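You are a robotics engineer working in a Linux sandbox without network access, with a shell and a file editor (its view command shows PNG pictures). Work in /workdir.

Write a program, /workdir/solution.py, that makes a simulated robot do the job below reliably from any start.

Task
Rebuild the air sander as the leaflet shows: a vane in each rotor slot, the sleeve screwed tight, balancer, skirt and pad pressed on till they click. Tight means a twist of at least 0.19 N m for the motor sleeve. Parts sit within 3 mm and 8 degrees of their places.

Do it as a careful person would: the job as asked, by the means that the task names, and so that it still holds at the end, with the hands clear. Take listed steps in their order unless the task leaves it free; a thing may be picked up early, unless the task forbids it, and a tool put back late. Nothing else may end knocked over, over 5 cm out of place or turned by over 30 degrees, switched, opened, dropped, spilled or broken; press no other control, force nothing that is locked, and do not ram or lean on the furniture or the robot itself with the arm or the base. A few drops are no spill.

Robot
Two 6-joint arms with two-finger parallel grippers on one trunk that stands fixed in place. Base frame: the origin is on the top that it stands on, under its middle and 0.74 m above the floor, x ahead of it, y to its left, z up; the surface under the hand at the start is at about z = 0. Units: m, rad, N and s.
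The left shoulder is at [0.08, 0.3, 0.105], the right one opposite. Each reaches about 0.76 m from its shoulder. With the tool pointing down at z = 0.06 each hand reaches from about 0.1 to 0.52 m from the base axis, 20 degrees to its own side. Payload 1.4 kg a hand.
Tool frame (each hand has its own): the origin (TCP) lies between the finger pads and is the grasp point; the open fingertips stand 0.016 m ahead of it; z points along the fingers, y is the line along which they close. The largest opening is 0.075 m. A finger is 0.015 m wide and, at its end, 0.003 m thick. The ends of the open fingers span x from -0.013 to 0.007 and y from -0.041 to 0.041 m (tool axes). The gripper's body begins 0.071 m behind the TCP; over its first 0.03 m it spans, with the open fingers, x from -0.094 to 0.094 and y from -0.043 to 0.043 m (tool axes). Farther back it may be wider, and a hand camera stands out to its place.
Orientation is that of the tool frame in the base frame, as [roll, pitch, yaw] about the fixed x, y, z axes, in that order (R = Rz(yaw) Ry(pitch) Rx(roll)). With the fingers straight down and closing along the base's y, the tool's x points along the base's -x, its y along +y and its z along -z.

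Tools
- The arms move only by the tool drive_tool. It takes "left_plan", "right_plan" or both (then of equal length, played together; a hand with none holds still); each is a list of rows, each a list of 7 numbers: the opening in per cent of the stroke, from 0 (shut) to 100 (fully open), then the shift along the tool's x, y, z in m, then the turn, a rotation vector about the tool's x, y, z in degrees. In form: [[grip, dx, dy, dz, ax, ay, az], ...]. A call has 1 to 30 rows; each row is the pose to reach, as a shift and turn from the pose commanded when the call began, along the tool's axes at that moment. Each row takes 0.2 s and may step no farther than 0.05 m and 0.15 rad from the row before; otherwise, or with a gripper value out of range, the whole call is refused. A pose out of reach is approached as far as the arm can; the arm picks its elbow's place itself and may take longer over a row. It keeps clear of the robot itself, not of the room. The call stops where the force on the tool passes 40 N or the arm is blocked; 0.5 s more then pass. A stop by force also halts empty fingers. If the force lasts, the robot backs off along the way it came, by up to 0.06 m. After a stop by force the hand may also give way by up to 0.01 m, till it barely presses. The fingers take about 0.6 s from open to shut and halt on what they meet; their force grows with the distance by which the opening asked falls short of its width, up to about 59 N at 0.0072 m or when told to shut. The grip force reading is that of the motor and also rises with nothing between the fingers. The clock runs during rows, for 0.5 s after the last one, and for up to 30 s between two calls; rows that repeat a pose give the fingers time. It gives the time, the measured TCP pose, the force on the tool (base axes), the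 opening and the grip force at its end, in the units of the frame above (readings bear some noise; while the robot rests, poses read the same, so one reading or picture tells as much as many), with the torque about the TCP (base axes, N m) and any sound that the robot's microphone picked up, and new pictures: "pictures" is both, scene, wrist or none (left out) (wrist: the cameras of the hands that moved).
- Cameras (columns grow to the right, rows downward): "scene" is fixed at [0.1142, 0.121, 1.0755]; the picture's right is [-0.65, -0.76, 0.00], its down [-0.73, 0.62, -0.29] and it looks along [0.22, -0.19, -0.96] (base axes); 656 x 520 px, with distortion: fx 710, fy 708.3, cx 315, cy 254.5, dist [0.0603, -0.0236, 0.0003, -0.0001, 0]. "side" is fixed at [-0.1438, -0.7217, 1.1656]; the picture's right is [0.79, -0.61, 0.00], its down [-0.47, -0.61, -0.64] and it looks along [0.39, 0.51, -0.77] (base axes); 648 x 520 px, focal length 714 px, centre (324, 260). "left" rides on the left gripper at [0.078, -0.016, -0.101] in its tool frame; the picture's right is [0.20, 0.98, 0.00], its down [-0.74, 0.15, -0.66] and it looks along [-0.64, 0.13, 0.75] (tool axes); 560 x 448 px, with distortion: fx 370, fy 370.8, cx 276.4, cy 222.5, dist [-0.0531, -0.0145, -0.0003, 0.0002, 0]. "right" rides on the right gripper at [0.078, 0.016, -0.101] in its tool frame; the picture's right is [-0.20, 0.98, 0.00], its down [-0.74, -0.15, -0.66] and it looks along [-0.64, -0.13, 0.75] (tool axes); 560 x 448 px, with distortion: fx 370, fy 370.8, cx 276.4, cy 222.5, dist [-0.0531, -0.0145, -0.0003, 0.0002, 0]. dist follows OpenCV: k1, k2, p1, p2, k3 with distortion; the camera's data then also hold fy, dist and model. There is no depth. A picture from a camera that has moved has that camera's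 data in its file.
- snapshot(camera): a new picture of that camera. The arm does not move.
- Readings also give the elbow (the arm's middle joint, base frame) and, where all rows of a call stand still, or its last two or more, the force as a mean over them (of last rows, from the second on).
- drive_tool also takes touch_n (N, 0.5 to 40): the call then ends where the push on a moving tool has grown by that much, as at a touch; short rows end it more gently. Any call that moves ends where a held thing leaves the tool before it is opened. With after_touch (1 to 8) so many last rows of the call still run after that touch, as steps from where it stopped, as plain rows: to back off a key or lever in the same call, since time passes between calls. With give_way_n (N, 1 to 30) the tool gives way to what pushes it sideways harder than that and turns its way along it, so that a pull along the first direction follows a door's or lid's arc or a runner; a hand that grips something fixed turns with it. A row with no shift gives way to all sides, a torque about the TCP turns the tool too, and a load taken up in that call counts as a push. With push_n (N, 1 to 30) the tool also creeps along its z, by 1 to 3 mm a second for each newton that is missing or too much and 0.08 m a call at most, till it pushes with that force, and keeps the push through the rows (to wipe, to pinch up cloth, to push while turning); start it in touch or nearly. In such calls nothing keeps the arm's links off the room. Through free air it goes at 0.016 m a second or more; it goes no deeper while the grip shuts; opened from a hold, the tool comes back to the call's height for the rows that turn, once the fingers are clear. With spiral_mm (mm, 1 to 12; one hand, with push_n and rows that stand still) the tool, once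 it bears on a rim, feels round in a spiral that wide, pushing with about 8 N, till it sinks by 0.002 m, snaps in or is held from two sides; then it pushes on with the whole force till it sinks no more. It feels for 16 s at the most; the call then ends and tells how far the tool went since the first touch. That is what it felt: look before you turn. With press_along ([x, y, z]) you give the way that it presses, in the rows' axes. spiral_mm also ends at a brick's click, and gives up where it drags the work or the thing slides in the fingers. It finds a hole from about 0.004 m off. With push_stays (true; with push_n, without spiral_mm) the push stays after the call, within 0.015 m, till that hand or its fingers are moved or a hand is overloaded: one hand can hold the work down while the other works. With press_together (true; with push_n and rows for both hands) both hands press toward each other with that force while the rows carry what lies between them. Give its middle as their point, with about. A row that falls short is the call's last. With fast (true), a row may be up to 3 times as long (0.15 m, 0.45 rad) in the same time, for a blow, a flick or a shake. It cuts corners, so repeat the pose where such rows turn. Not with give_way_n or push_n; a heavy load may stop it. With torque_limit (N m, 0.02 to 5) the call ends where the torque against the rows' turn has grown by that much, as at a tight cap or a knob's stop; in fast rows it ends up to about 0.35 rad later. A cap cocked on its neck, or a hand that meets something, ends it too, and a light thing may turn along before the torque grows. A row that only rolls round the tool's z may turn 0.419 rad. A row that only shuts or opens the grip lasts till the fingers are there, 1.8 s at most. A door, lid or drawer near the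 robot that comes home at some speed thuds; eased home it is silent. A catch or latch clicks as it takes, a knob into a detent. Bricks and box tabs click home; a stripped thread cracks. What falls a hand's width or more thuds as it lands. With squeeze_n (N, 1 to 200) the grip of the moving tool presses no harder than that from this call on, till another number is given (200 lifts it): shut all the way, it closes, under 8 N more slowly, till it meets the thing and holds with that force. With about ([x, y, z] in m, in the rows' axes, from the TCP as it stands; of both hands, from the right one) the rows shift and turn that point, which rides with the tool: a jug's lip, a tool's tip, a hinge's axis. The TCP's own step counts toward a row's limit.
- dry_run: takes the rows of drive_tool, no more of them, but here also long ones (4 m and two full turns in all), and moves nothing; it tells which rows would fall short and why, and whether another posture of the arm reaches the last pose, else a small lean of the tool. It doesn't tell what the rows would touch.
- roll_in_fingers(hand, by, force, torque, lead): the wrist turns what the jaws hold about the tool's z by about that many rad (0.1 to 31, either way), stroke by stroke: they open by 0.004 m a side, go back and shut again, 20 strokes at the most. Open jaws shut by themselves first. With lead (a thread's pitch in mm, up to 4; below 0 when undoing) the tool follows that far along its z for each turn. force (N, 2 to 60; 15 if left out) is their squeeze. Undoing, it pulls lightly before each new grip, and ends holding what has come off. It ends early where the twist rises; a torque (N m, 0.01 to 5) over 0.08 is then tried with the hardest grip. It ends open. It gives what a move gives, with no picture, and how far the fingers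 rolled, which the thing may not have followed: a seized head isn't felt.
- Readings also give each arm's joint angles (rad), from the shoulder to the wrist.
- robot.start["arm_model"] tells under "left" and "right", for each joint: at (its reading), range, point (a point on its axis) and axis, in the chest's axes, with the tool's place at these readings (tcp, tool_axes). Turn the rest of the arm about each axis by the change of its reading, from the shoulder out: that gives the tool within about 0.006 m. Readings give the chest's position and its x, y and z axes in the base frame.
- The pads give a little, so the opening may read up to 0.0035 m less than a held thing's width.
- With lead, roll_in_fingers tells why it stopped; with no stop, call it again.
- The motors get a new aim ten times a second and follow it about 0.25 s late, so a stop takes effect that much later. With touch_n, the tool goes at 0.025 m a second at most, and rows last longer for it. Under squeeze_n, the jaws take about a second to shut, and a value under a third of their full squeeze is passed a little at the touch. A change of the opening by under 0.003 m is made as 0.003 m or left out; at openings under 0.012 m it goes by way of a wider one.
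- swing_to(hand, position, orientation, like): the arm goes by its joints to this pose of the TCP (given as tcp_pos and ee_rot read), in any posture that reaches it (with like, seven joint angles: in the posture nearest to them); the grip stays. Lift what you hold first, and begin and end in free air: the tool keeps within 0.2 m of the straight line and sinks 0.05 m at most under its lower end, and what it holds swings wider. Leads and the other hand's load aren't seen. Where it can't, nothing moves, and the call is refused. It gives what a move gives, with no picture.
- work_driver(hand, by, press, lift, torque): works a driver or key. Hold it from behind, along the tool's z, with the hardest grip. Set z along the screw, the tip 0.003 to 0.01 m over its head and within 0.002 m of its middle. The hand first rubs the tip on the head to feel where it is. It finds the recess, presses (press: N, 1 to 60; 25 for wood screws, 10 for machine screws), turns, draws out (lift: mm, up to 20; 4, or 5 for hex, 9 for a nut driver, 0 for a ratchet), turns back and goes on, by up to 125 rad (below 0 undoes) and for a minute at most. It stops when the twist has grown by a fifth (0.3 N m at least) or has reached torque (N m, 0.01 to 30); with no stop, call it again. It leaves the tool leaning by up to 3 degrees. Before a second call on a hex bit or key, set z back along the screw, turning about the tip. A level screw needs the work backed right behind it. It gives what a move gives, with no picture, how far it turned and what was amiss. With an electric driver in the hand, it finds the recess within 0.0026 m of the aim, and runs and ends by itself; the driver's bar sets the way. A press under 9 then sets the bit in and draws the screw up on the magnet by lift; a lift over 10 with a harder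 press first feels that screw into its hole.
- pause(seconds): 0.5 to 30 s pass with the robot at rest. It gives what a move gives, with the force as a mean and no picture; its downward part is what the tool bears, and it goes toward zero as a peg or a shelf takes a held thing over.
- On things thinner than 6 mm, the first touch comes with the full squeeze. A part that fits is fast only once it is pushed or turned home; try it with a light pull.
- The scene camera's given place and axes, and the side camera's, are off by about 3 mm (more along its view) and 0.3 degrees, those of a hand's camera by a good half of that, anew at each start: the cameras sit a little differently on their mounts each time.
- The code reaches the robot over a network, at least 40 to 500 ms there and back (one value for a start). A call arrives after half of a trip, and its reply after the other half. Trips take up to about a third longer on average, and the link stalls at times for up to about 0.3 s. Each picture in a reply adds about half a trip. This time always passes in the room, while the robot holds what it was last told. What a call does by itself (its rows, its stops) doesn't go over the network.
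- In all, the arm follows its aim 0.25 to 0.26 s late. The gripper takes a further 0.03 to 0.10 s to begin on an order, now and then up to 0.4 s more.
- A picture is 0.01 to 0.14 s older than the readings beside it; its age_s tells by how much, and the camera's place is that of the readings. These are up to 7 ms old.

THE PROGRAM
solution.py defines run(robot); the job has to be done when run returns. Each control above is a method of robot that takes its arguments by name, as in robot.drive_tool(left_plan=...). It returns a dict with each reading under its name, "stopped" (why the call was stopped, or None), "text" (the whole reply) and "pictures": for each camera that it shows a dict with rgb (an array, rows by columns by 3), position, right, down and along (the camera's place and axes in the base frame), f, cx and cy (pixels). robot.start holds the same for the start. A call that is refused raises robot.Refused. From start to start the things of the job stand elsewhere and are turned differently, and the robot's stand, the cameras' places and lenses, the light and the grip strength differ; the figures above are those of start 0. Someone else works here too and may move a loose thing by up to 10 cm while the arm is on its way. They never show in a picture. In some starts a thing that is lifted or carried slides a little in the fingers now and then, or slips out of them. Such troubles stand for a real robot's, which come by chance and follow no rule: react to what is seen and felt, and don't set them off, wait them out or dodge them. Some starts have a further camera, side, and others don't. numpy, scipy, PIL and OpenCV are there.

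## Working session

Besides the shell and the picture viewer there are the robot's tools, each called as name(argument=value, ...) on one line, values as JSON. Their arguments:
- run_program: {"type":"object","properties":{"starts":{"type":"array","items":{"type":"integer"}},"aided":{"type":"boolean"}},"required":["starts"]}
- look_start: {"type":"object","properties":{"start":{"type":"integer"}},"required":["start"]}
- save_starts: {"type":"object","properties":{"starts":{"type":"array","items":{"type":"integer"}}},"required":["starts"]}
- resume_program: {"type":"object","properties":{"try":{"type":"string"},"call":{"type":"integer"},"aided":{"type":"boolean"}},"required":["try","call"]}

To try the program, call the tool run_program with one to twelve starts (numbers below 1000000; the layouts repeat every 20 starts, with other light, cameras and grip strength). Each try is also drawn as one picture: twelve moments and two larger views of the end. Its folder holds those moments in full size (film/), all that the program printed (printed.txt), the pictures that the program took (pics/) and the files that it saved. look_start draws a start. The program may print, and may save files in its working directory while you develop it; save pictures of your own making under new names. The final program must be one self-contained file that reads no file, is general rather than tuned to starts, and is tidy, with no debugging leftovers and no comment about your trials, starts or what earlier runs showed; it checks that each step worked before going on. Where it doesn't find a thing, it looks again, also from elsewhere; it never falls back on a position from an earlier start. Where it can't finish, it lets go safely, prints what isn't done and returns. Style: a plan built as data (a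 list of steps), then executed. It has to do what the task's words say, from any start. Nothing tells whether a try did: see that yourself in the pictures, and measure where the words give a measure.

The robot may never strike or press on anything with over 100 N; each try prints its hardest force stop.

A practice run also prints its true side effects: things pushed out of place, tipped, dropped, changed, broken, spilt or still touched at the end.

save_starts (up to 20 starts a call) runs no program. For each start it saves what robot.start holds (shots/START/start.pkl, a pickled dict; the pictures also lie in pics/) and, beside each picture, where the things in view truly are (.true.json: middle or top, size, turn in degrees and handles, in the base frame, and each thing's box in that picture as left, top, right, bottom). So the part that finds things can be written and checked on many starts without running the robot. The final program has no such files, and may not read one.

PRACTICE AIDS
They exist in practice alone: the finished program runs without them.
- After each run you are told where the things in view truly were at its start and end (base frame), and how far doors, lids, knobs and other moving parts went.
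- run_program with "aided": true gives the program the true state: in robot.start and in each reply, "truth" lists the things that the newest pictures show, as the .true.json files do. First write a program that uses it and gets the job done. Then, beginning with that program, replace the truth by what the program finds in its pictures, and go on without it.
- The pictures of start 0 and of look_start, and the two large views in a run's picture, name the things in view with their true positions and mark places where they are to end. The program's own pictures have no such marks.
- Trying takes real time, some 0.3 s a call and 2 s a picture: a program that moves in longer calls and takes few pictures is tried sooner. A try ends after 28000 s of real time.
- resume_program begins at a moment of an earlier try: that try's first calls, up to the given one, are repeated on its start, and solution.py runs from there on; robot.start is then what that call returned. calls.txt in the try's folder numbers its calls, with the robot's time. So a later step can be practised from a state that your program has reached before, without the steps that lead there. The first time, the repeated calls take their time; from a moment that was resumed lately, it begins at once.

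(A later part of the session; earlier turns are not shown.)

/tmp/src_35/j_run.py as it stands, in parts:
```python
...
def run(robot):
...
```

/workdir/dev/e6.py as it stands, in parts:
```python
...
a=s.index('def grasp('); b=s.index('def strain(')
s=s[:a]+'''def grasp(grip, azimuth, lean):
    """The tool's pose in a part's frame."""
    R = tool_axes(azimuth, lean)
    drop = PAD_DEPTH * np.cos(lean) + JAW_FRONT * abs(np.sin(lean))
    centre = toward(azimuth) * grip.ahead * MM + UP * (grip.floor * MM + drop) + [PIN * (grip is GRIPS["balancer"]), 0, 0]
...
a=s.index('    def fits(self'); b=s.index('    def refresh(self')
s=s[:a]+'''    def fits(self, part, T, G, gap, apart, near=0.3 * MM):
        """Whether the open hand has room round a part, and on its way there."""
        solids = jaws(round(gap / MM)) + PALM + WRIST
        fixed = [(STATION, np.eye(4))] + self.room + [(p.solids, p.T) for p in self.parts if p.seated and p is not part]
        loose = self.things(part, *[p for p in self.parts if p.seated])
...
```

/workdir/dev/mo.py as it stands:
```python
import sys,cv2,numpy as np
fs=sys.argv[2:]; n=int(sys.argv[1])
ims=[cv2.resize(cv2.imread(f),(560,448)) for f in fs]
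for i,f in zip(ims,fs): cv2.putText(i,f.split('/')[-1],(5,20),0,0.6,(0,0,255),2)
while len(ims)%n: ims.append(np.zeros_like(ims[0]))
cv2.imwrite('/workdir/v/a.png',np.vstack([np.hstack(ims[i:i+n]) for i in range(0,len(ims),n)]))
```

View /workdir/v/a.png

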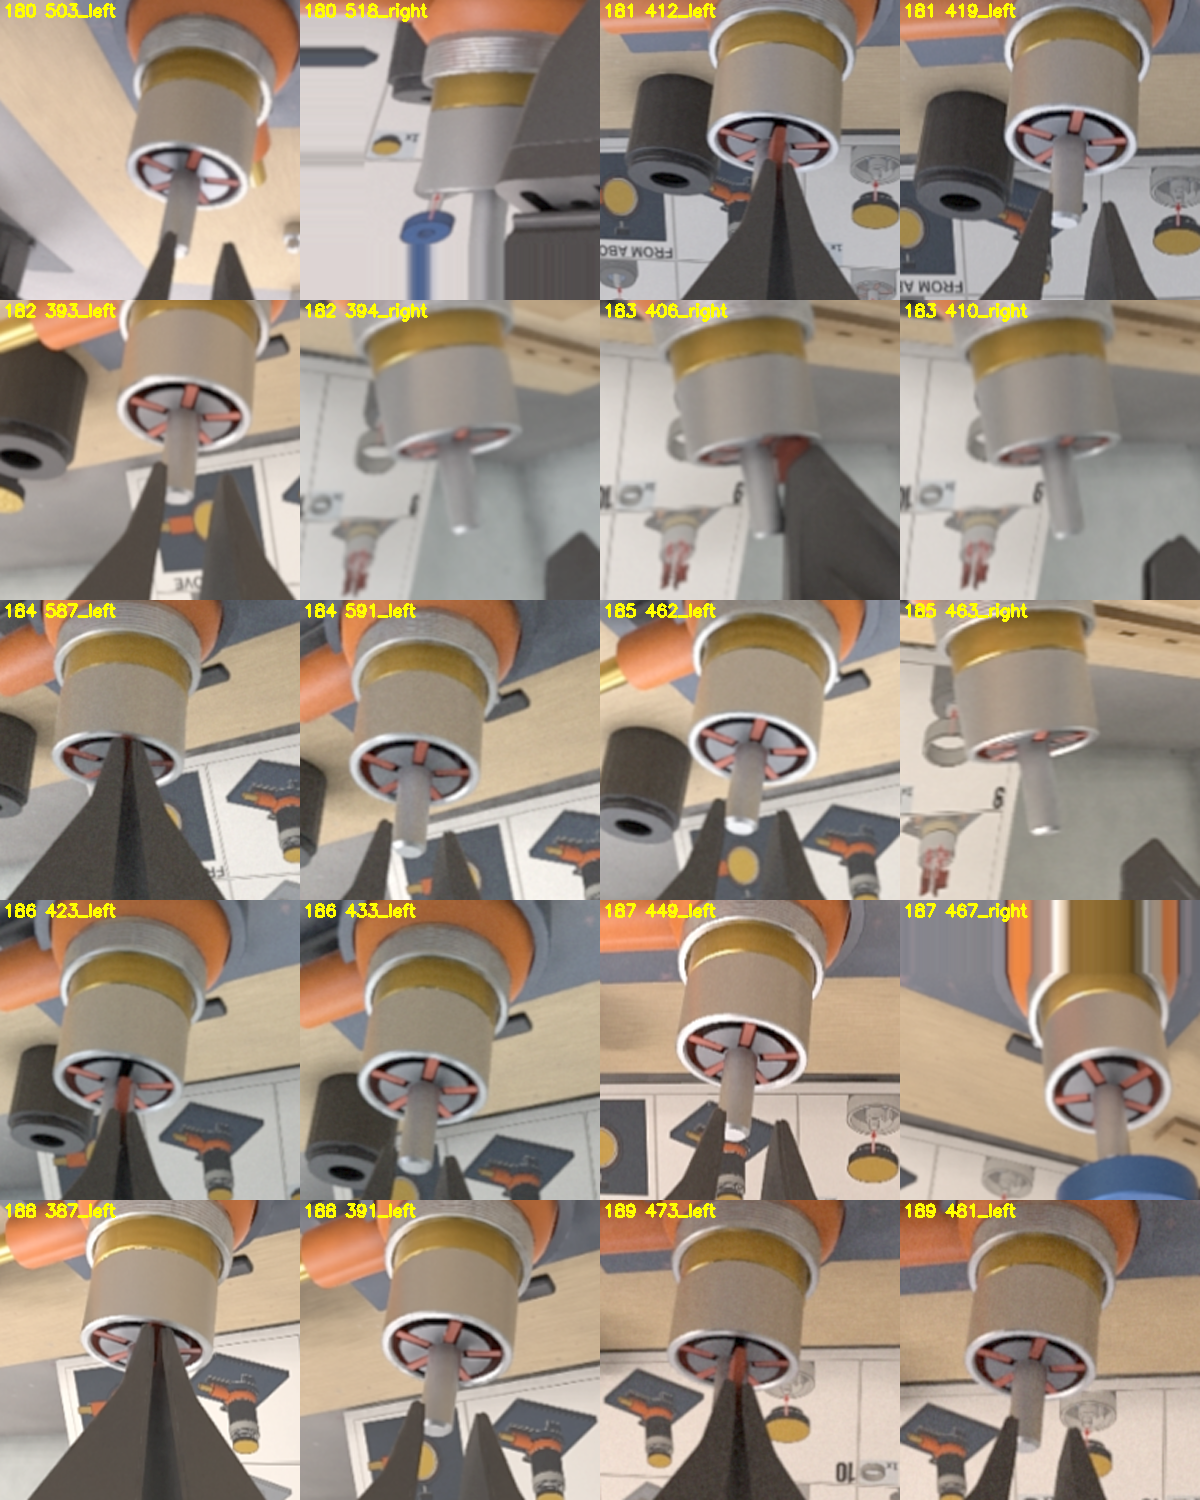

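View /workdir/runs/037_start184/film.png

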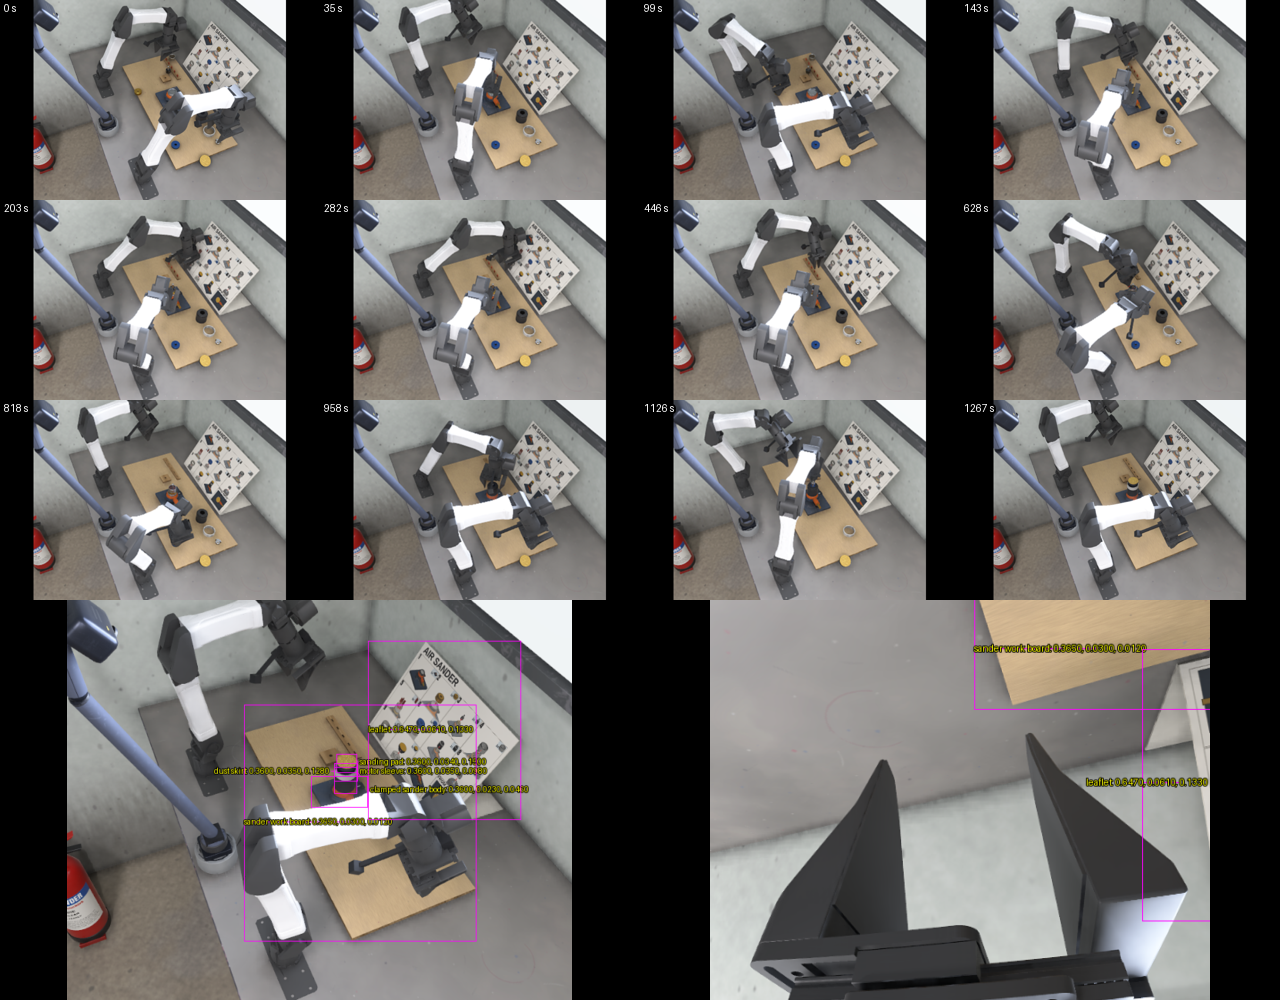

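```bash
cd /workdir/dev; ls ../runs/037_start184/film; python3 - <<'E'
import cv2,glob,numpy as np
fs=sorted(glob.glob('/workdir/runs/037_start184/film/*.png'))
ims=[cv2.imread(f) for f in fs]; print(ims[0].shape)
t=[]
for k in (0,3,4,5,6,7):
    c=cv2.resize(ims[k][20:260,230:500],None,fx=1.9,fy=1.9,interpolation=cv2.INTER_CUBIC)
    cv2.putText(c,fs[k].split('/')[-1],(5,20),0,0.7,(0,0,255),2); t.append(c)
cv2.imwrite('/workdir/v/a.png',np.vstack([np.hstack(t[:3]),np.hstack(t[3:])]))
# where the leaflet's top corner is in each frame
ref=cv2.cvtColor(ims[0][45:110,385:440],cv2.COLOR_BGR2GRAY).astype(np.float32)
for f,i in zip(fs,ims):
    print(f.split('/')[-1],np.round(cv2.phaseCorrelate(ref,cv2.cvtColor(i[45:110,385:440],cv2.COLOR_BGR2GRAY).astype(np.float32))[0],2))
E
awk '$2>170 && $2<470 {printf "%s:%s:%s ", $1,$2,substr($4,1,2)}' ../runs/037_start184/calls.txt
```

```text
00_0s.png
01_35s.png
02_99s.png
03_143s.png
04_203s.png
05_282s.png
06_446s.png
07_628s.png
08_818s.png
09_958s.png
10_1126s.png
11_1267s.png
(400, 640, 3)
00_0s.png [0. 0.]
01_35s.png [ 0.02 -0.07]
02_99s.png [ 0.02 -0.08]
03_143s.png [ 0.02 -0.08]
04_203s.png [ 0.55 -0.24]
05_282s.png [ 1.68 -0.55]
06_446s.png [ 1.69 -0.41]
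07_628s.png [ 1.69 -0.43]
08_818s.png [ 1.69 -0.44]
09_958s.png [ 1.69 -0.46]
10_1126s.png [ 1.67 -0.43]
11_1267s.png [ 1.65 -0.4 ]
101:170.2:sn 102:172.1:dr 103:172.3:sn 104:172.7:sn 105:175.3:dr 106:177.2:dr 107:177.4:sn 108:177.8:sn 109:179.6:dr 110:181.3:dr 111:181.6:sn 112:182.1:sn 113:183.9:dr 114:188.6:dr 115:188.8:sn 116:191.2:dr 117:193.7:dr 118:194.0:sn 119:196.8:dr 120:197.0:sn 121:198.6:dr 122:199.9:dr 123:201.2:dr 124:202.6:dr 125:203.9:dr 126:204.3:sn 127:205.9:dr 128:207.2:dr 129:208.5:dr 130:209.8:dr 131:210.1:sn 132:211.6:dr 133:211.9:sn 134:213.8:dr 135:214.9:dr 136:216.4:dr 137:217.5:dr 138:219.4:dr 139:220.6:dr 140:221.8:dr 141:224.3:dr 142:224.5:sn 143:226.9:dr 144:229.3:dr 145:229.6:sn 146:231.9:dr 147:234.5:dr 148:234.7:sn 149:237.3:dr 150:239.8:dr 151:240.1:sn 152:242.2:dr 153:244.8:dr 154:245.0:sn 155:248.3:dr 156:248.6:sn 157:250.2:dr 158:251.6:dr 159:253.0:dr 160:254.4:dr 161:255.7:dr 162:255.9:sn 163:257.5:dr 164:258.9:dr 165:260.2:dr 166:261.6:dr 167:262.9:dr 168:263.1:sn 169:264.8:dr 170:266.1:dr 171:267.4:dr 172:268.8:dr 173:270.2:dr 174:270.4:sn 175:272.0:dr 176:273.3:dr 177:274.6:dr 178:276.0:dr 179:277.4:dr 180:278.5:dr 181:279.7:dr 182:280.9:dr 183:282.2:dr 184:284.1:dr 185:285.2:dr 186:286.4:dr 187:289.0:dr 188:289.2:sn 189:291.4:dr 190:294.1:dr 191:294.3:sn 192:296.5:dr 193:299.3:dr 194:299.5:sn 195:302.0:dr 196:303.2:dr 197:304.3:dr 198:307.9:dr 199:308.1:sn 200:310.4:dr 201:310.8:sn 202:313.1:dr 203:313.4:sn 204:318.4:dr 205:318.7:sn 206:323.7:dr 207:323.9:sn 208:326.1:dr 209:326.3:sn 210:329.5:dr 211:329.7:sn 212:331.4:dr 213:334.1:dr 214:334.4:sn 215:336.8:dr 216:337.0:sn 217:339.4:dr 218:339.6:sn 219:342.2:dr 220:342.5:sn 221:345.2:dr 222:345.4:sn 223:350.5:dr 224:350.8:sn 225:352.7:dr 226:352.9:sn 227:356.0:dr 228:356.2:sn 229:357.8:dr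 230:363.1:dr 231:365.7:dr 232:365.9:sn 233:368.3:dr 234:371.1:dr 235:371.3:sn 236:373.8:dr 237:376.4:dr 238:376.6:sn 239:379.4:dr 240:379.6:sn 241:381.3:dr 242:382.6:dr 243:383.9:dr 244:385.3:dr 245:386.6:dr 246:386.8:sn 247:388.4:dr 248:389.8:dr 249:391.1:dr 250:391.3:sn 251:392.8:dr 252:394.4:dr 253:395.9:dr 254:396.1:sn 255:401.6:dr 256:405.8:dr 257:406.0:sn 258:406.4:sn 259:408.3:dr 260:408.5:sn 261:408.9:sn 262:412.3:dr 263:412.6:sn 264:413.0:sn 265:414.8:dr 266:415.0:sn 267:415.5:sn 268:417.3:dr 269:417.6:sn 270:418.0:sn 271:420.0:dr 272:420.2:sn 273:420.7:sn 274:422.8:dr 275:423.0:sn 276:423.4:sn 277:425.3:dr 278:425.5:sn 279:426.0:sn 280:428.2:dr 281:428.4:sn 282:428.8:sn 283:430.8:dr 284:431.0:sn 285:431.4:sn 286:433.7:dr 287:433.9:sn 288:434.4:sn 289:436.0:dr 290:437.7:dr 291:438.0:sn 292:438.6:sn 293:440.9:dr 294:442.1:dr 295:446.0:dr 296:446.3:sn 297:448.5:dr 298:448.8:sn 299:450.4:dr 300:451.8:dr 301:453.1:dr 302:454.4:dr 303:455.8:dr 304:456.0:sn 305:457.7:dr 306:457.9:sn 307:459.6:dr 308:459.9:sn 309:461.3:dr 310:462.5:dr 311:464.0:dr 312:464.2:sn 
```

View /workdir/v/a.png

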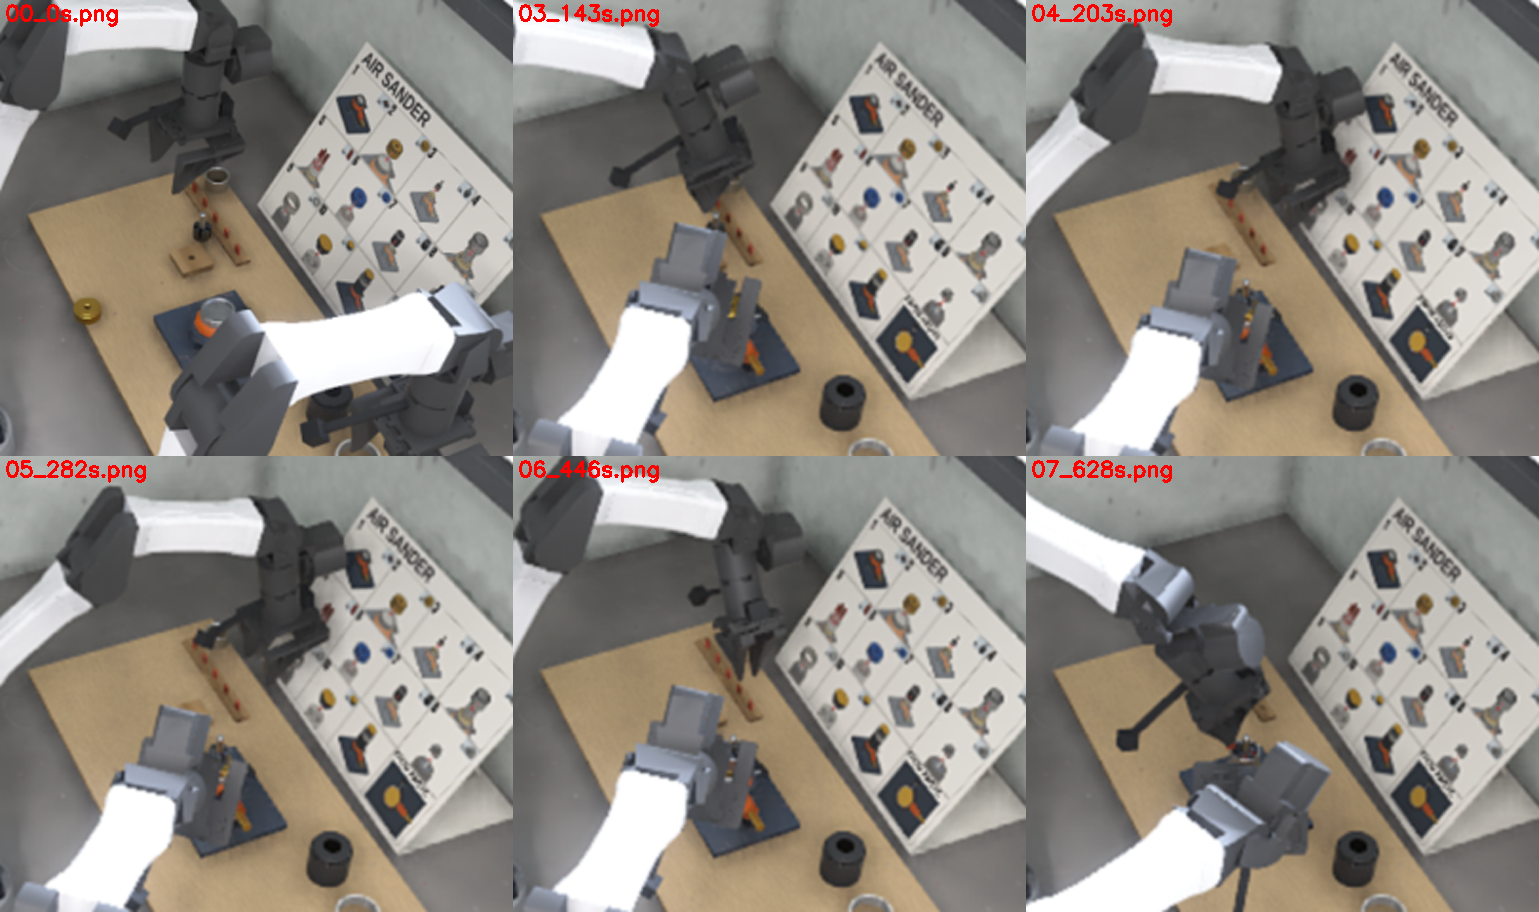

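```bash
cd /workdir/dev; python3 - <<'E'
import glob,os,subprocess
d='/workdir/runs/037_start184'
calls=[l.split() for l in open(d+'/calls.txt')]
snaps=[int(l[0]) for l in calls if l[-1]=='snapshot']
pics=[p for p in sorted(glob.glob(d+'/pics/*.png'),key=lambda p:int(os.path.basename(p).split('_')[0])) if not os.path.basename(p).startswith('000')]
m=dict(zip(snaps,pics))
sel=[115,118,120,126,133,142,174,188,201]
print([(c,os.path.basename(m[c])) for c in sel])
subprocess.run(['python3','mo.py','3']+[m[c] for c in sel])
E
```

```text
[(115, '136_left.png'), (118, '140_left.png'), (120, '142_left.png'), (126, '149_left.png'), (133, '156_left.png'), (142, '166_left.png'), (174, '202_left.png'), (188, '217_left.png'), (201, '231_left.png')]
```

View /workdir/v/a.png

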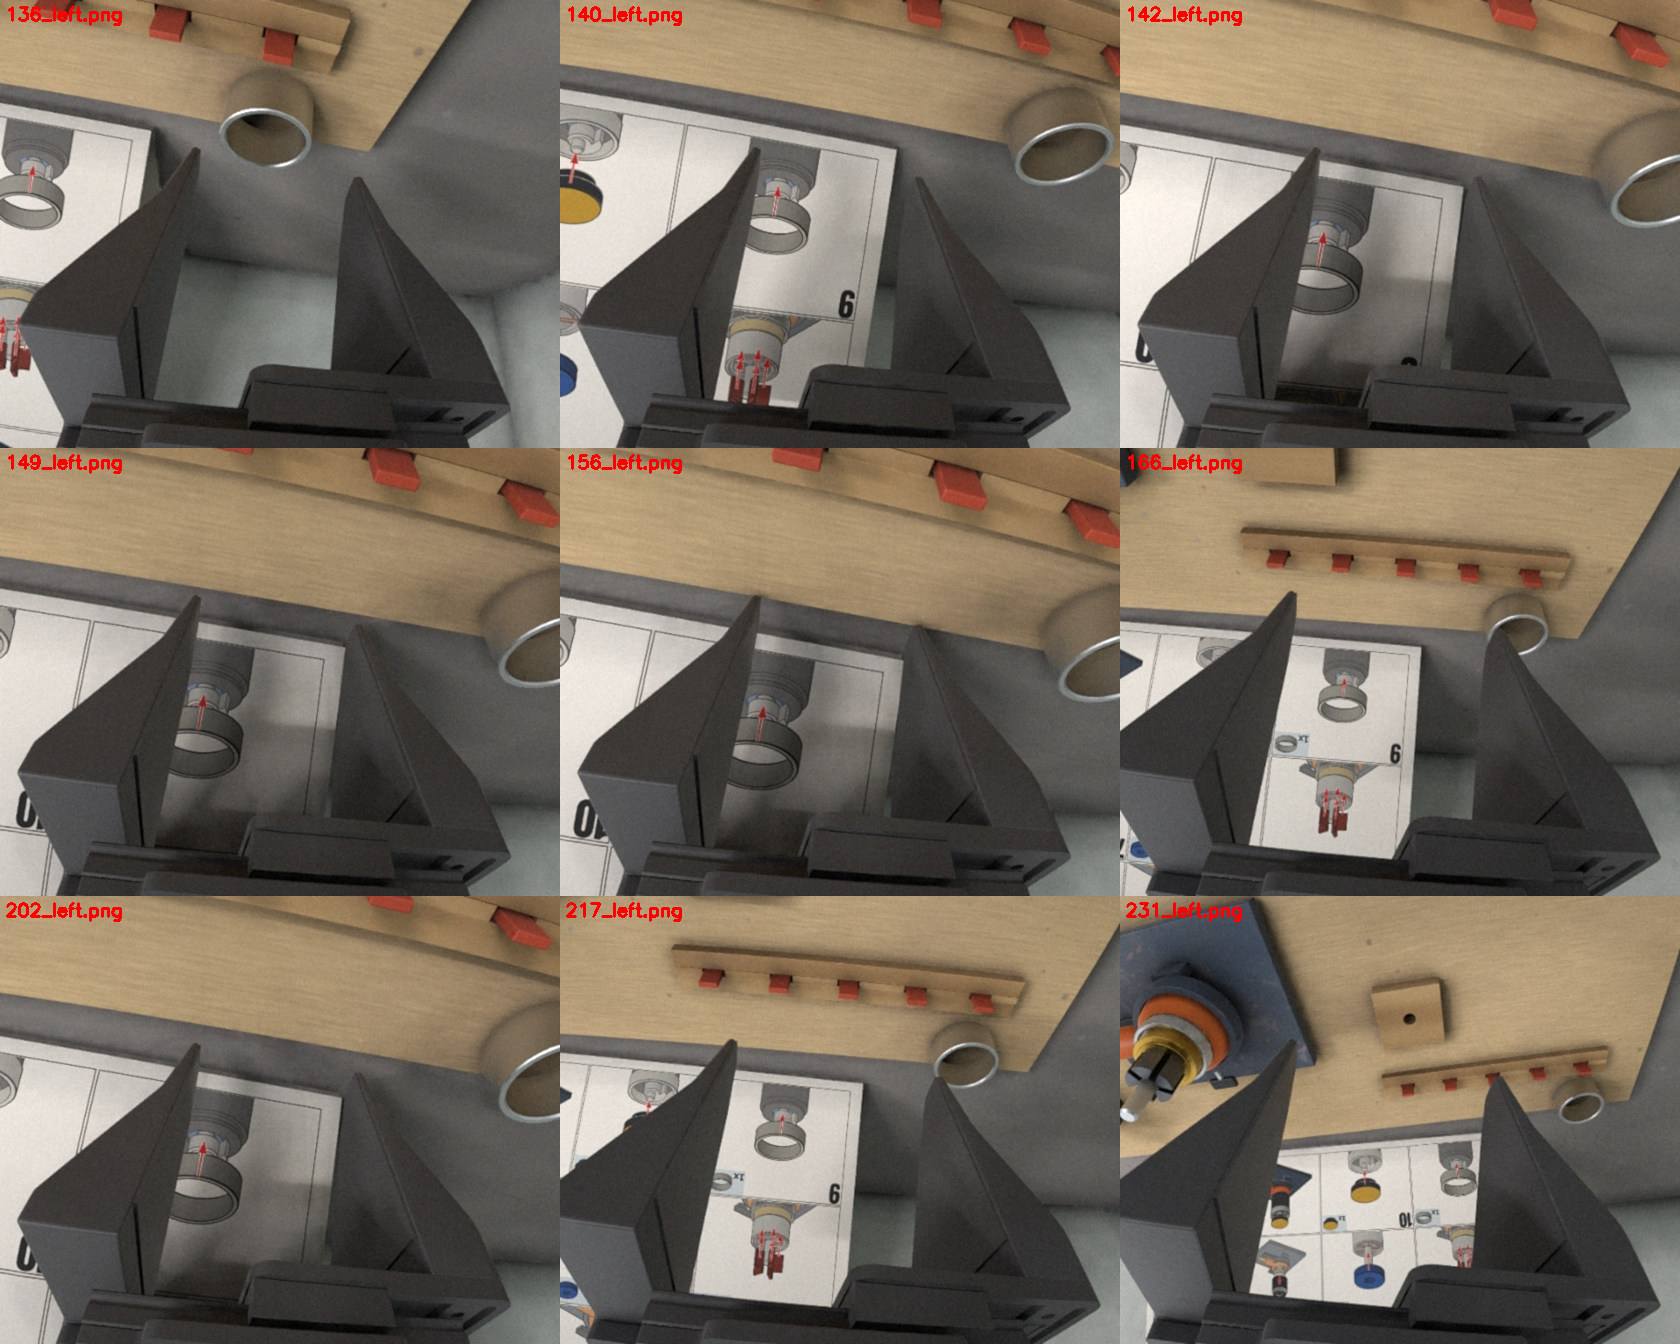

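```bash
cd /workdir/src; wc -l *; cat g_find.py
```

```text
   111 a_base.py
   359 b_vis.py
   118 c_models.py
    68 d_chain.py
   204 e_arm.py
   250 f_cell.py
   319 g_find.py
   272 h_hand.py
   367 i_build.py
    29 j_run.py
  2097 total
# ---------------------------------------------------------------- finding things

# Tool poses from which a hand's camera sees its half of the table: the bearing, radius and height from the arm's base,
# the lean and the swerve.
SURVEY = [(-0.6, 0.28, 0.18, 0.09, 0.0), (-0.6, 0.28, 0.22, 0.26, 0.5),
          (-1.2, 0.22, 0.18, 0.09, 0.5), (-1.2, 0.22, 0.14, 0.26, 1.0),
          (-0.3, 0.17, 0.14, 0.09, 1.5), (0.0, 0.22, 0.18, 0.26, 1.0), (0.0, 0.28, 0.22, 0.44, 0.0)]

# The least and the most of a part's picture that is blue, golden and dark.
COLOURS = {"rear plate": ((0, 0.3, 0), (0.1, 1, 0.6)), "rotor": ((0, 0, 0), (0.15, 0.25, 0.9)),
           "cylinder": ((0, 0, 0), (0.1, 0.25, 0.7)), "front plate": ((0.35, 0, 0), (1, 0.1, 0.7)),
           "sleeve": ((0, 0, 0.3), (0.2, 0.2, 1)), "balancer": ((0, 0, 0), (0.1, 0.2, 0.5)),
           "skirt": ((0, 0, 0), (0.1, 0.25, 0.4)), "pad": ((0, 0.22, 0), (0.1, 1, 0.85))}

# The turns about the vertical in which a standing part is looked for. For a part that can fall over, the ways in which it
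# comes to rest: how far it is tipped and toward which of its sides.
TURNS = {"rotor": np.arange(3) * SLOT_PITCH / 3, "balancer": np.arange(8) * np.pi / 4}
FALLS = {"rotor": np.radians([(90, -90)]), "balancer": np.radians([(150, 180), (103, 63), (103, -63), (90, 180)])}
END_FOR_END = shift(z=0.04) @ turn(x=np.pi)
ANY_WAY_ROUND = Rotation.create_group("I").as_matrix() @ rot([0.4, 0.3, 0.2])

# From which tilt a part counts as tilted and as lying, and the least share of its edges that shows in a dim picture.
TILTED, LYING, FAINT = 0.15, 1.0, 0.22


def spots(view, bodies, feet):
    """The clusters of edge pixels on the table that neither the station nor the bodies explain."""
    rows, columns = view.rgb.shape[:2]
    grid = np.dstack(np.meshgrid(np.arange(1.5, columns, 4), np.arange(1.5, rows, 4)))
    places = view.on_level(grid.reshape(-1, 2), BOARD_TOP + MM)
    free = (np.abs(places[:, :2] - [-0.02, 0]) < [0.3, 0.58]).all(1) & (np.linalg.norm(places - view.eye, axis=1) < 0.55)
    free &= np.abs(places[:, None, :2] - np.array(feet)[:, :2]).max(2).min(1) > 0.075
    free[free] = ~hidden(places[free], view.eye, [(SANDER, np.eye(4))] + bodies + view.screens)
    free = cv2.erode(np.kron(free.reshape(grid.shape[:2]), np.ones((4, 4), np.uint8))[:rows, :columns], np.ones((9, 9)))
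    for a, b in (pair for slab in SLABS for pair in itertools.combinations(slab.cloud[:8], 2)):
        if (a != b).sum() == 1:
            line = np.linspace(a, b, 40)
            uv = view.project(line[(line - view.eye) @ view.T[:3, 2] > 0.08])
            cv2.polylines(free, [uv[view.inside(uv, -60)].round().astype(np.int32)], False, 0, 9)
    step = np.sqrt(sum(cv2.Sobel(view.smooth, -1, *d, scale=0.125) ** 2 for d in ((1, 0), (0, 1))).sum(2))
    edges = (step > 9) & (free > 0)
    disc = cv2.getStructuringElement(cv2.MORPH_ELLIPSE, (11, 11))
    count, labels = cv2.connectedComponents(cv2.dilate(edges.astype(np.uint8), disc))
    for label in range(1, count):
        uv = np.argwhere((labels == label) & edges)[:, ::-1].astype(np.int32)
        centre, sides, _ = cv2.minAreaRect(uv)
        sides = np.array(sides) * np.linalg.norm(view.on_level([centre], 0.02)[0] - view.eye) / view.f[0]
        if len(uv) > 40 and sides.min() > 0.011 and sides.max() > 0.02:
            yield uv, centre


def red_patches(view, bodies):
    """The middles of the red patches that the bodies do not explain."""
    red, green, blue = np.log(view.smooth + 4).transpose(2, 0, 1)
    _, _, stats, centres = cv2.connectedComponentsWithStats(((red - green > 0.6) & (green - blue < 0.4)).astype(np.uint8))
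    centres = centres[(stats[:, cv2.CC_STAT_AREA] > 30) & (stats[:, cv2.CC_STAT_AREA] < 6000)]
    return centres[~hidden(view.on_level(centres, 0.0), view.eye, bodies + view.screens)] if len(centres) else centres


def rests(part, line, leaning=True):
    """The ways in which a part may rest with its middle on a line, a point and a direction: poses and their covariances."""
    cloud, (start, direction) = part.cloud - [0, 0, part.height / 2], line

    def at(R, level, tilts):
        middle = start + direction * (level - (cloud @ R[2]).min() - start[2]) / direction[2]
        return pose(R, middle) @ shift(z=-part.height / 2), spread_of([8 * MM, 8 * MM, 1.5 * MM], [tilts, tilts, 0.25])

    here = part.middle(at(np.eye(3), BOARD_TOP / 2, 0)[0])
    beyond = BOARD.planes[:, :2] @ here[:2] + np.where(BOARD.planes[:, 2] == 0, BOARD.planes[:, 3], -9)
    outward, out = BOARD.planes[beyond.argmax(), :3], beyond.max()
    levels = [BOARD_TOP] * int(out < 0.015) + [0.0] * int(out > -0.005)
    levels += [slab.cloud[:, 2].max() for slab in SLABS[1:] if slab.distance(here[None] * [1, 1, 0] + UP * 0.016)[0] < 6 * MM]
    turns = [rot([0, 0, angle]) for angle in TURNS.get(part.kind, [0])]
    ways = [at(R, level, 0.01) for level in levels for R in turns]
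    if leaning and -0.012 < out < part.radius + 0.012:
        ways += [at(rot(np.cross(UP, outward) * angle) @ R, 0.0, 0.1) for angle in (0.28, 0.52) for R in turns]
    falls = FALLS.get(part.kind, []) if part.losses or part.kind == "rotor" else []
    fallen = [rot([0, 0, angle]) @ rot(np.cross(UP, toward(side)) * tip) for tip, side in falls for angle in SPINS[::2]]
    return ways + [at(R, level, 0.15) for level in levels for R in fallen]


def colour_match(part, view, T, others):
    """How well the colours in a part's outline suit the part, from 0 to 1."""
    uv = np.argwhere(view.silhouette(apply(T, part.cloud)))[:, ::-1]
    if len(uv) < 50:
        return 0.0
    uv = uv[::len(uv) // 150 + 1]
    uv = uv[~hidden(view.on_level(uv, part.middle(T)[2]), view.eye, others + view.screens)]
    if len(uv) < 15:
        return 0.0
    pixels = view.smooth[uv[:, 1], uv[:, 0]]
    (red, green, blue), dark = np.log(pixels + 4).T, pixels[:, 1] < 70
    shares = np.mean([blue - red > 0.3, (2 * green - red - blue > 0.16) & (red - blue > 0.2) & ~dark, dark], 1)
    least, most = COLOURS[part.kind]
    return max(1 - 4 * np.maximum(np.maximum(least - shares, shares - most), 0).sum(), 0)


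class Finder(Cell):
    """Finds the station and the parts."""

    def find_station(self):
        """Places the arms in the station's frame, by a fixed camera."""
        cameras = [name for name in ("scene", "side") if name in self.robot.start["pictures"]]
        for bearing, camera in itertools.product((0.15, 0.7, -0.3), cameras):
            for arm in self.arms:
                arm.swing(self.parking(arm, bearing))
            views = [View(reply["pictures"][camera]) for reply in (self.robot.start, self.call("snapshot", camera=camera))]
            prior = spread_of([0.035, 0.035, 0.003], [0.004, 0.004, 0.03])
            fits = [locate(views, STATION, shift(x, y), prior, np.array([x, y, 0]), tries=2)
                    for x in (0.27, 0.34, 0.41) for y in np.arange(-0.2, 0.21, 0.08)]
            fit = max(fits, key=lambda fit: fit.score)
            dbg.say("station", fit.quality, fit.T[:3, 3] * 1e3, yaw(fit.T))  #D
            if fit.quality > 0.38:
                for arm in self.arms:
                    arm.base = inv(pose(rot([0, 0, yaw(fit.T)]), fit.T[:3, 3] * [1, 1, 0]))
                return
        raise Failed("the sander is not to be seen")

    def look_at(self, arm, point, distance, elevation):
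        """A list with a picture of a point, or an empty one where the arm cannot get a view."""
        try:
            self.aim_camera(arm, point, distance, elevation)
        except Failed:
            return []
        return [self.look(arm)]

    def survey(self, arm, variant):
        """Pictures of the arm's half of the table."""
        views = self.look_at(arm, UP * 0.04, 0.27, 0.75)
        for bearing, radius, height, lean, swerve in SURVEY:
            bearing = (bearing + (0, 0.2, -0.2)[variant % 3]) * arm.side
            place = arm.foot * [1, 1, 0] + toward(bearing) * radius + UP * height
            q, margin = arm.posture(pose(tool_axes(bearing + swerve * arm.side, lean), place))
            corners = self.way(arm, q) if margin > -0.1 else None
            if corners:
                self.go(arm, corners)
                views.append(self.look(arm))
        self.park(arm)
        return views

    def find_leaflet(self, views):
        """Finds the leaflet's stand behind the board, which the arms have to keep clear of."""
        views = sorted(views, key=lambda view: len(view.outline(SHEET, shift(0.185), [(STATION, np.eye(4))])[0]))[-4:]
        prior = spread_of([0.004, 0.02, 0.001], [0.001, 0.001, 0.02])
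        fits = [locate(views, SHEET, shift(0.185, y), prior, np.array([0.185, y, 0]), [(STATION, np.eye(4))], 2)
                for y in np.arange(-0.1, 0.11, 0.04)]
        fit = max(fits, key=lambda fit: fit.score)
        dbg.say("leaflet", fit.quality, fit.T[:3, 3] * 1e3)  #D
        if fit.quality > 0.55 and fit.count > 100:
            self.room[1:] = [(LEAFLET, fit.T)]

    def possible(self, part, T):
        """Whether a part can rest at a pose: not sunk into the board, nor in another thing's place."""
        points = apply(T, part.cloud)
        sunk = (points[:, 2] < BOARD_TOP - 3.5 * MM) & (BOARD.distance(points * [1, 1, 0] + UP * BOARD_TOP / 2) < -5.9 * MM)
        return (not sunk.any() and clearance(part.solids, T, [([PLATE] + SANDER, np.eye(4))] + self.room[1:], 0) > -6 * MM
                and all(np.linalg.norm(part.middle(T) - p.middle()) > 0.7 * (part.radius + p.radius)
                        for p in self.parts if p.T is not None and p is not part))

    def missing(self):
        return [part for part in self.parts if part.T is None]

    def identify(self, views, least):
        """Looks for the missing parts among all that is unexplained in the pictures. A match has to score at least so much."""
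        known, found = self.things() + self.carried(), []
        others = [(STATION, np.eye(4))] + known
        parts = [part for part in self.missing() if part.kind != "vane"]
        feet = [arm.foot for arm in self.arms]
        for view in views if parts else ():
            for (uv, centre), part in itertools.product(spots(view, known + self.room[1:], feet), parts):
                for T, prior in rests(part, view.sight_line(centre)):
                    fit = locate([view], part.solids, T, prior, part.middle(T), others, tries=1)
                    explained = cv2.dilate(view.silhouette(apply(fit.T, part.cloud)), np.ones((7, 7)))[uv[:, 1], uv[:, 0]].mean()
                    score = fit.score * explained * min(fit.count / 80, 1)
                    if score > 0.22:
                        found.append((score * colour_match(part, view, fit.T, others), part, fit.T))
        confirmed = []
        for score, part, T in sorted(found, key=lambda entry: -entry[0]):
            if score > 0.22 and sum(part is entry[1] for entry in confirmed) < 12:
                fit = Fit(views, part.solids, T, spread_of([3 * MM, 3 * MM, MM], 0.04), part.middle(T), others)
                confirmed.append((np.sqrt(score * max(fit.score, 0)), part, fit.T))
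                dbg.conf.append((score, fit.score, part, fit.T))  #D
        for score, part, T in sorted(confirmed, key=lambda entry: -entry[0]):
            if part.T is None and score > least and self.possible(part, T):
                part.T = T
                dbg.say("found", part.kind, score, T[:3, 3] * 1e3, "tilt", tilt(T) / DEG)  #D

    def identify_vanes(self, views):
        """Looks for the missing vanes in the rack."""
        for T in RACK_PLACES:
            vane = next((part for part in self.missing() if part.kind == "vane"), None)
            if vane and self.possible(vane, T):
                fit = vane.find(views, T, spread_of(MM, 0.02), self.obstacles(), 1)
                if fit.quality > 0.25 and fit.count > 15:
                    vane.T = T

    def track_vane(self, vane, views):
        """Looks for a missing vane, any way round, behind each red patch on the table or on top of the rotor."""
        others, places = [(STATION, np.eye(4))] + self.things() + self.carried(), []
        known = [(p.solids, p.T) for p in self.parts if p.kind == "vane" and p.T is not None] + self.room[1:]
        for view in views:
            for pixel in red_patches(view, known):
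                low, high = [view.on_level([pixel], z)[0] for z in (0.021, 0.118)]
                if np.hypot(*low[:2]) > 0.035 and abs(low[0]) < 0.25:
                    places.append((np.linalg.norm(low - view.eye), view, low))
                if np.hypot(*high[:2]) < 0.022:
                    places.append((np.linalg.norm(high - view.eye), view, high))
        best, tried = 0.4, []
        for distance, view, place in sorted(places, key=lambda entry: entry[0]):
            if distance < 0.5 and all(np.linalg.norm(place - other) > 0.015 for other in tried):
                tried.append(place)
                showing = [other for other in views if other.inside(other.project(place), 10)]
                near = sorted(showing, key=lambda other: np.linalg.norm(other.eye - place))[:4]
                prior = spread_of(2 * MM, 0.22)
                prior[:3, :3] += np.outer(*[unit(place - view.eye) * 8 * MM] * 2)
                dbg.quiet = True  #D
                fits = [vane.find(near, pose(R, place) @ shift(z=-vane.height / 2), prior, others, 1) for R in ANY_WAY_ROUND]
                fits = [vane.find(near, T, spread_of(1.5 * MM, [0.015, 0.015, 0.1]), others)
                        for fit in sorted(fits, key=lambda fit: -fit.quality)[:8]
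                        for T in (fit.T, levelled(fit.T, vane.middle(fit.T)))]
                dbg.quiet = False  #D
                for fit in fits:
                    score = fit.quality * fit.count / (fit.count + 12) + 0.04 * (np.abs(fit.T[2, :3]).max() > 0.998)
                    dbg.conf.append((score, fit.score, vane, fit.T))  #D
                    if score > best and self.possible(vane, fit.T):
                        best, vane.T = score, fit.T if fit.T[2, 2] > 0 else vane.upturned(fit.T)
        dbg.say("tracked", len(tried), best, vane.T is not None and (vane.middle() * 1e3, np.arccos(np.abs(vane.T[2, :3])) / DEG))  #D

    def sweep(self, part, views, least):
        """Tries a missing part all over the table, in all pictures at once."""
        others = [(STATION, np.eye(4))] + self.things() + self.carried()
        steps = np.array([(x, y, 0, 0, 0, 0) for x in np.arange(-5.5, 6) for y in np.arange(-5.5, 6)]) * 3 * MM
        ways = [way for x in np.arange(-0.19, 0.2, 0.036) for y in np.arange(-0.54, 0.55, 0.036)
                for way in rests(part, (np.array([x, y, 0]), UP), False)]
        middles = np.array([part.middle(T) for T, _ in ways])
        votes, counts = np.zeros((len(ways), len(steps))), np.full((len(ways), 1), 50)
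        for view in views:
            for i in np.flatnonzero(view.inside(view.project(middles), 15) & (np.linalg.norm(middles - view.eye, axis=1) < 0.5)):
                probes = view.probes(part.solids, ways[i][0], middles[i], others)
                votes[i] += view.votes(probes, steps, 1.5)
                counts[i] += len(probes[0])
        guesses = ((shift(*steps[votes[i].argmax(), :3]) @ ways[i][0], ways[i][1]) for i in np.argsort(-(votes / counts).max(1)))
        best = least + 0.04
        for T, prior in itertools.islice((guess for guess in guesses if self.possible(part, guess[0])), 16):
            middle = part.middle(T)
            near = [view for view in views if view.inside(view.project(middle)) and np.linalg.norm(middle - view.eye) < 0.55]
            fit = locate(near, part.solids, T, prior * 0.4, middle, others, 2)
            colours = max([colour_match(part, view, fit.T, others) for view in near], default=0)
            score = fit.quality * fit.count / (fit.count + 60) * colours
            dbg.conf.append((score, fit.score, part, fit.T))  #D
            if score > best and self.possible(part, fit.T):
                best, part.T = score, fit.T
        dbg.say("swept", part.kind, best, part.T is not None and part.T[:3, 3] * 1e3)  #D

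    def find_parts(self, variant=0, least=0.33):
        """Looks the whole table over for the missing parts."""
        views = [view for arm in self.arms if not arm.load for view in self.survey(arm, variant)]
        if len(self.room) > 2:
            self.find_leaflet(views)
        self.identify_vanes(views)
        for _ in range(2):
            self.identify(views, least)
        for part in self.missing():
            if part.kind == "vane":
                self.track_vane(part, views)
            else:
                self.sweep(part, views, least)

    def sight(self, part, view):
        """Finds a resting part anew in a close picture, in whatever way it rests now."""
        old = part.last if part.T is None else part.T
        others, slim = self.obstacles(part) + self.carried(), part.kind == "vane"
        ways = [(old, spread_of((1.2 if slim else 4) * MM, [0.03, 0.03, 0.08]))]
        roaming = not slim and np.hypot(*old[:2, 3]) > 0.03
        if roaming:
            ends = [old] + [old @ END_FOR_END] * int(part.kind == "rotor" and tilt(old) > LYING)
            ways += [(T @ turn(z=angle), spread_of(4 * MM, [0.05, 0.05, 0.2], T[:3, :3]))
                     for T in ends for angle in TURNS.get(part.kind, [])]
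            pixels = [centre for _, centre in spots(view, self.things(part) + self.room[1:], [arm.foot for arm in self.arms])]
            ways += [way for pixel in pixels + [view.project(part.middle(old))] for way in rests(part, view.sight_line(pixel))]
        dbg.quiet = True  #D
        fits = [part.find([view], T, prior, others, 2) for T, prior in ways]
        dbg.quiet = False  #D
        scores = [fit.score * min(fit.count / (15 if slim else 60), 1) for fit in fits]
        if roaming:
            scores = [score * colour_match(part, view, fit.T, others) * (1 if self.possible(part, fit.T) else 0.6)
                      for score, fit in zip(scores, fits)]
        fit = fits[np.argmax(scores)]
        dbg.fitted(part, [view], fit, old, others); dbg.say("sight", part.kind, max(scores), np.argmax(scores), len(ways))  #D
        if max(scores) < (0.32 if roaming else 0.26):
            raise Lost(part, "where it was")
        part.T = part.like(fit.T, old)

    def look_closely(self, arm, part, place):
        """Looks for a missing part round a place."""
        views = self.look_at(arm, place, 0.27, 0.8)
        if part.kind == "vane":
            views += self.look_at(arm, place, 0.19, 0.55) + self.look_at(arm, place, 0.19, 1.1)
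            self.identify_vanes(views)
            if part.T is None:
                self.track_vane(part, views)
        elif views:
            with contextlib.suppress(Lost):
                self.sight(part, views[0])

    def find_again(self, part):
        """Looks for a part round its last place, then all over the table; there first, if it keeps getting lost."""
        if part.T is None and part.losses % 3 == 0:
            self.find_parts(1)
        if part.last is not None:
            place = part.middle(part.last)
            for arm in sorted(self.arms, key=lambda arm: np.linalg.norm(arm.foot - place)):
                if part.T is None and not arm.load and np.linalg.norm(arm.foot - place) < 0.6:
                    self.look_closely(arm, part, place)
        for variant, least in ((2, 0.33), (0, 0.29), (1, 0.25)):
            if part.T is None:
                self.find_parts(variant, least)
        if part.T is None:
            raise Failed(f"the {part.kind} is not to be found")
```

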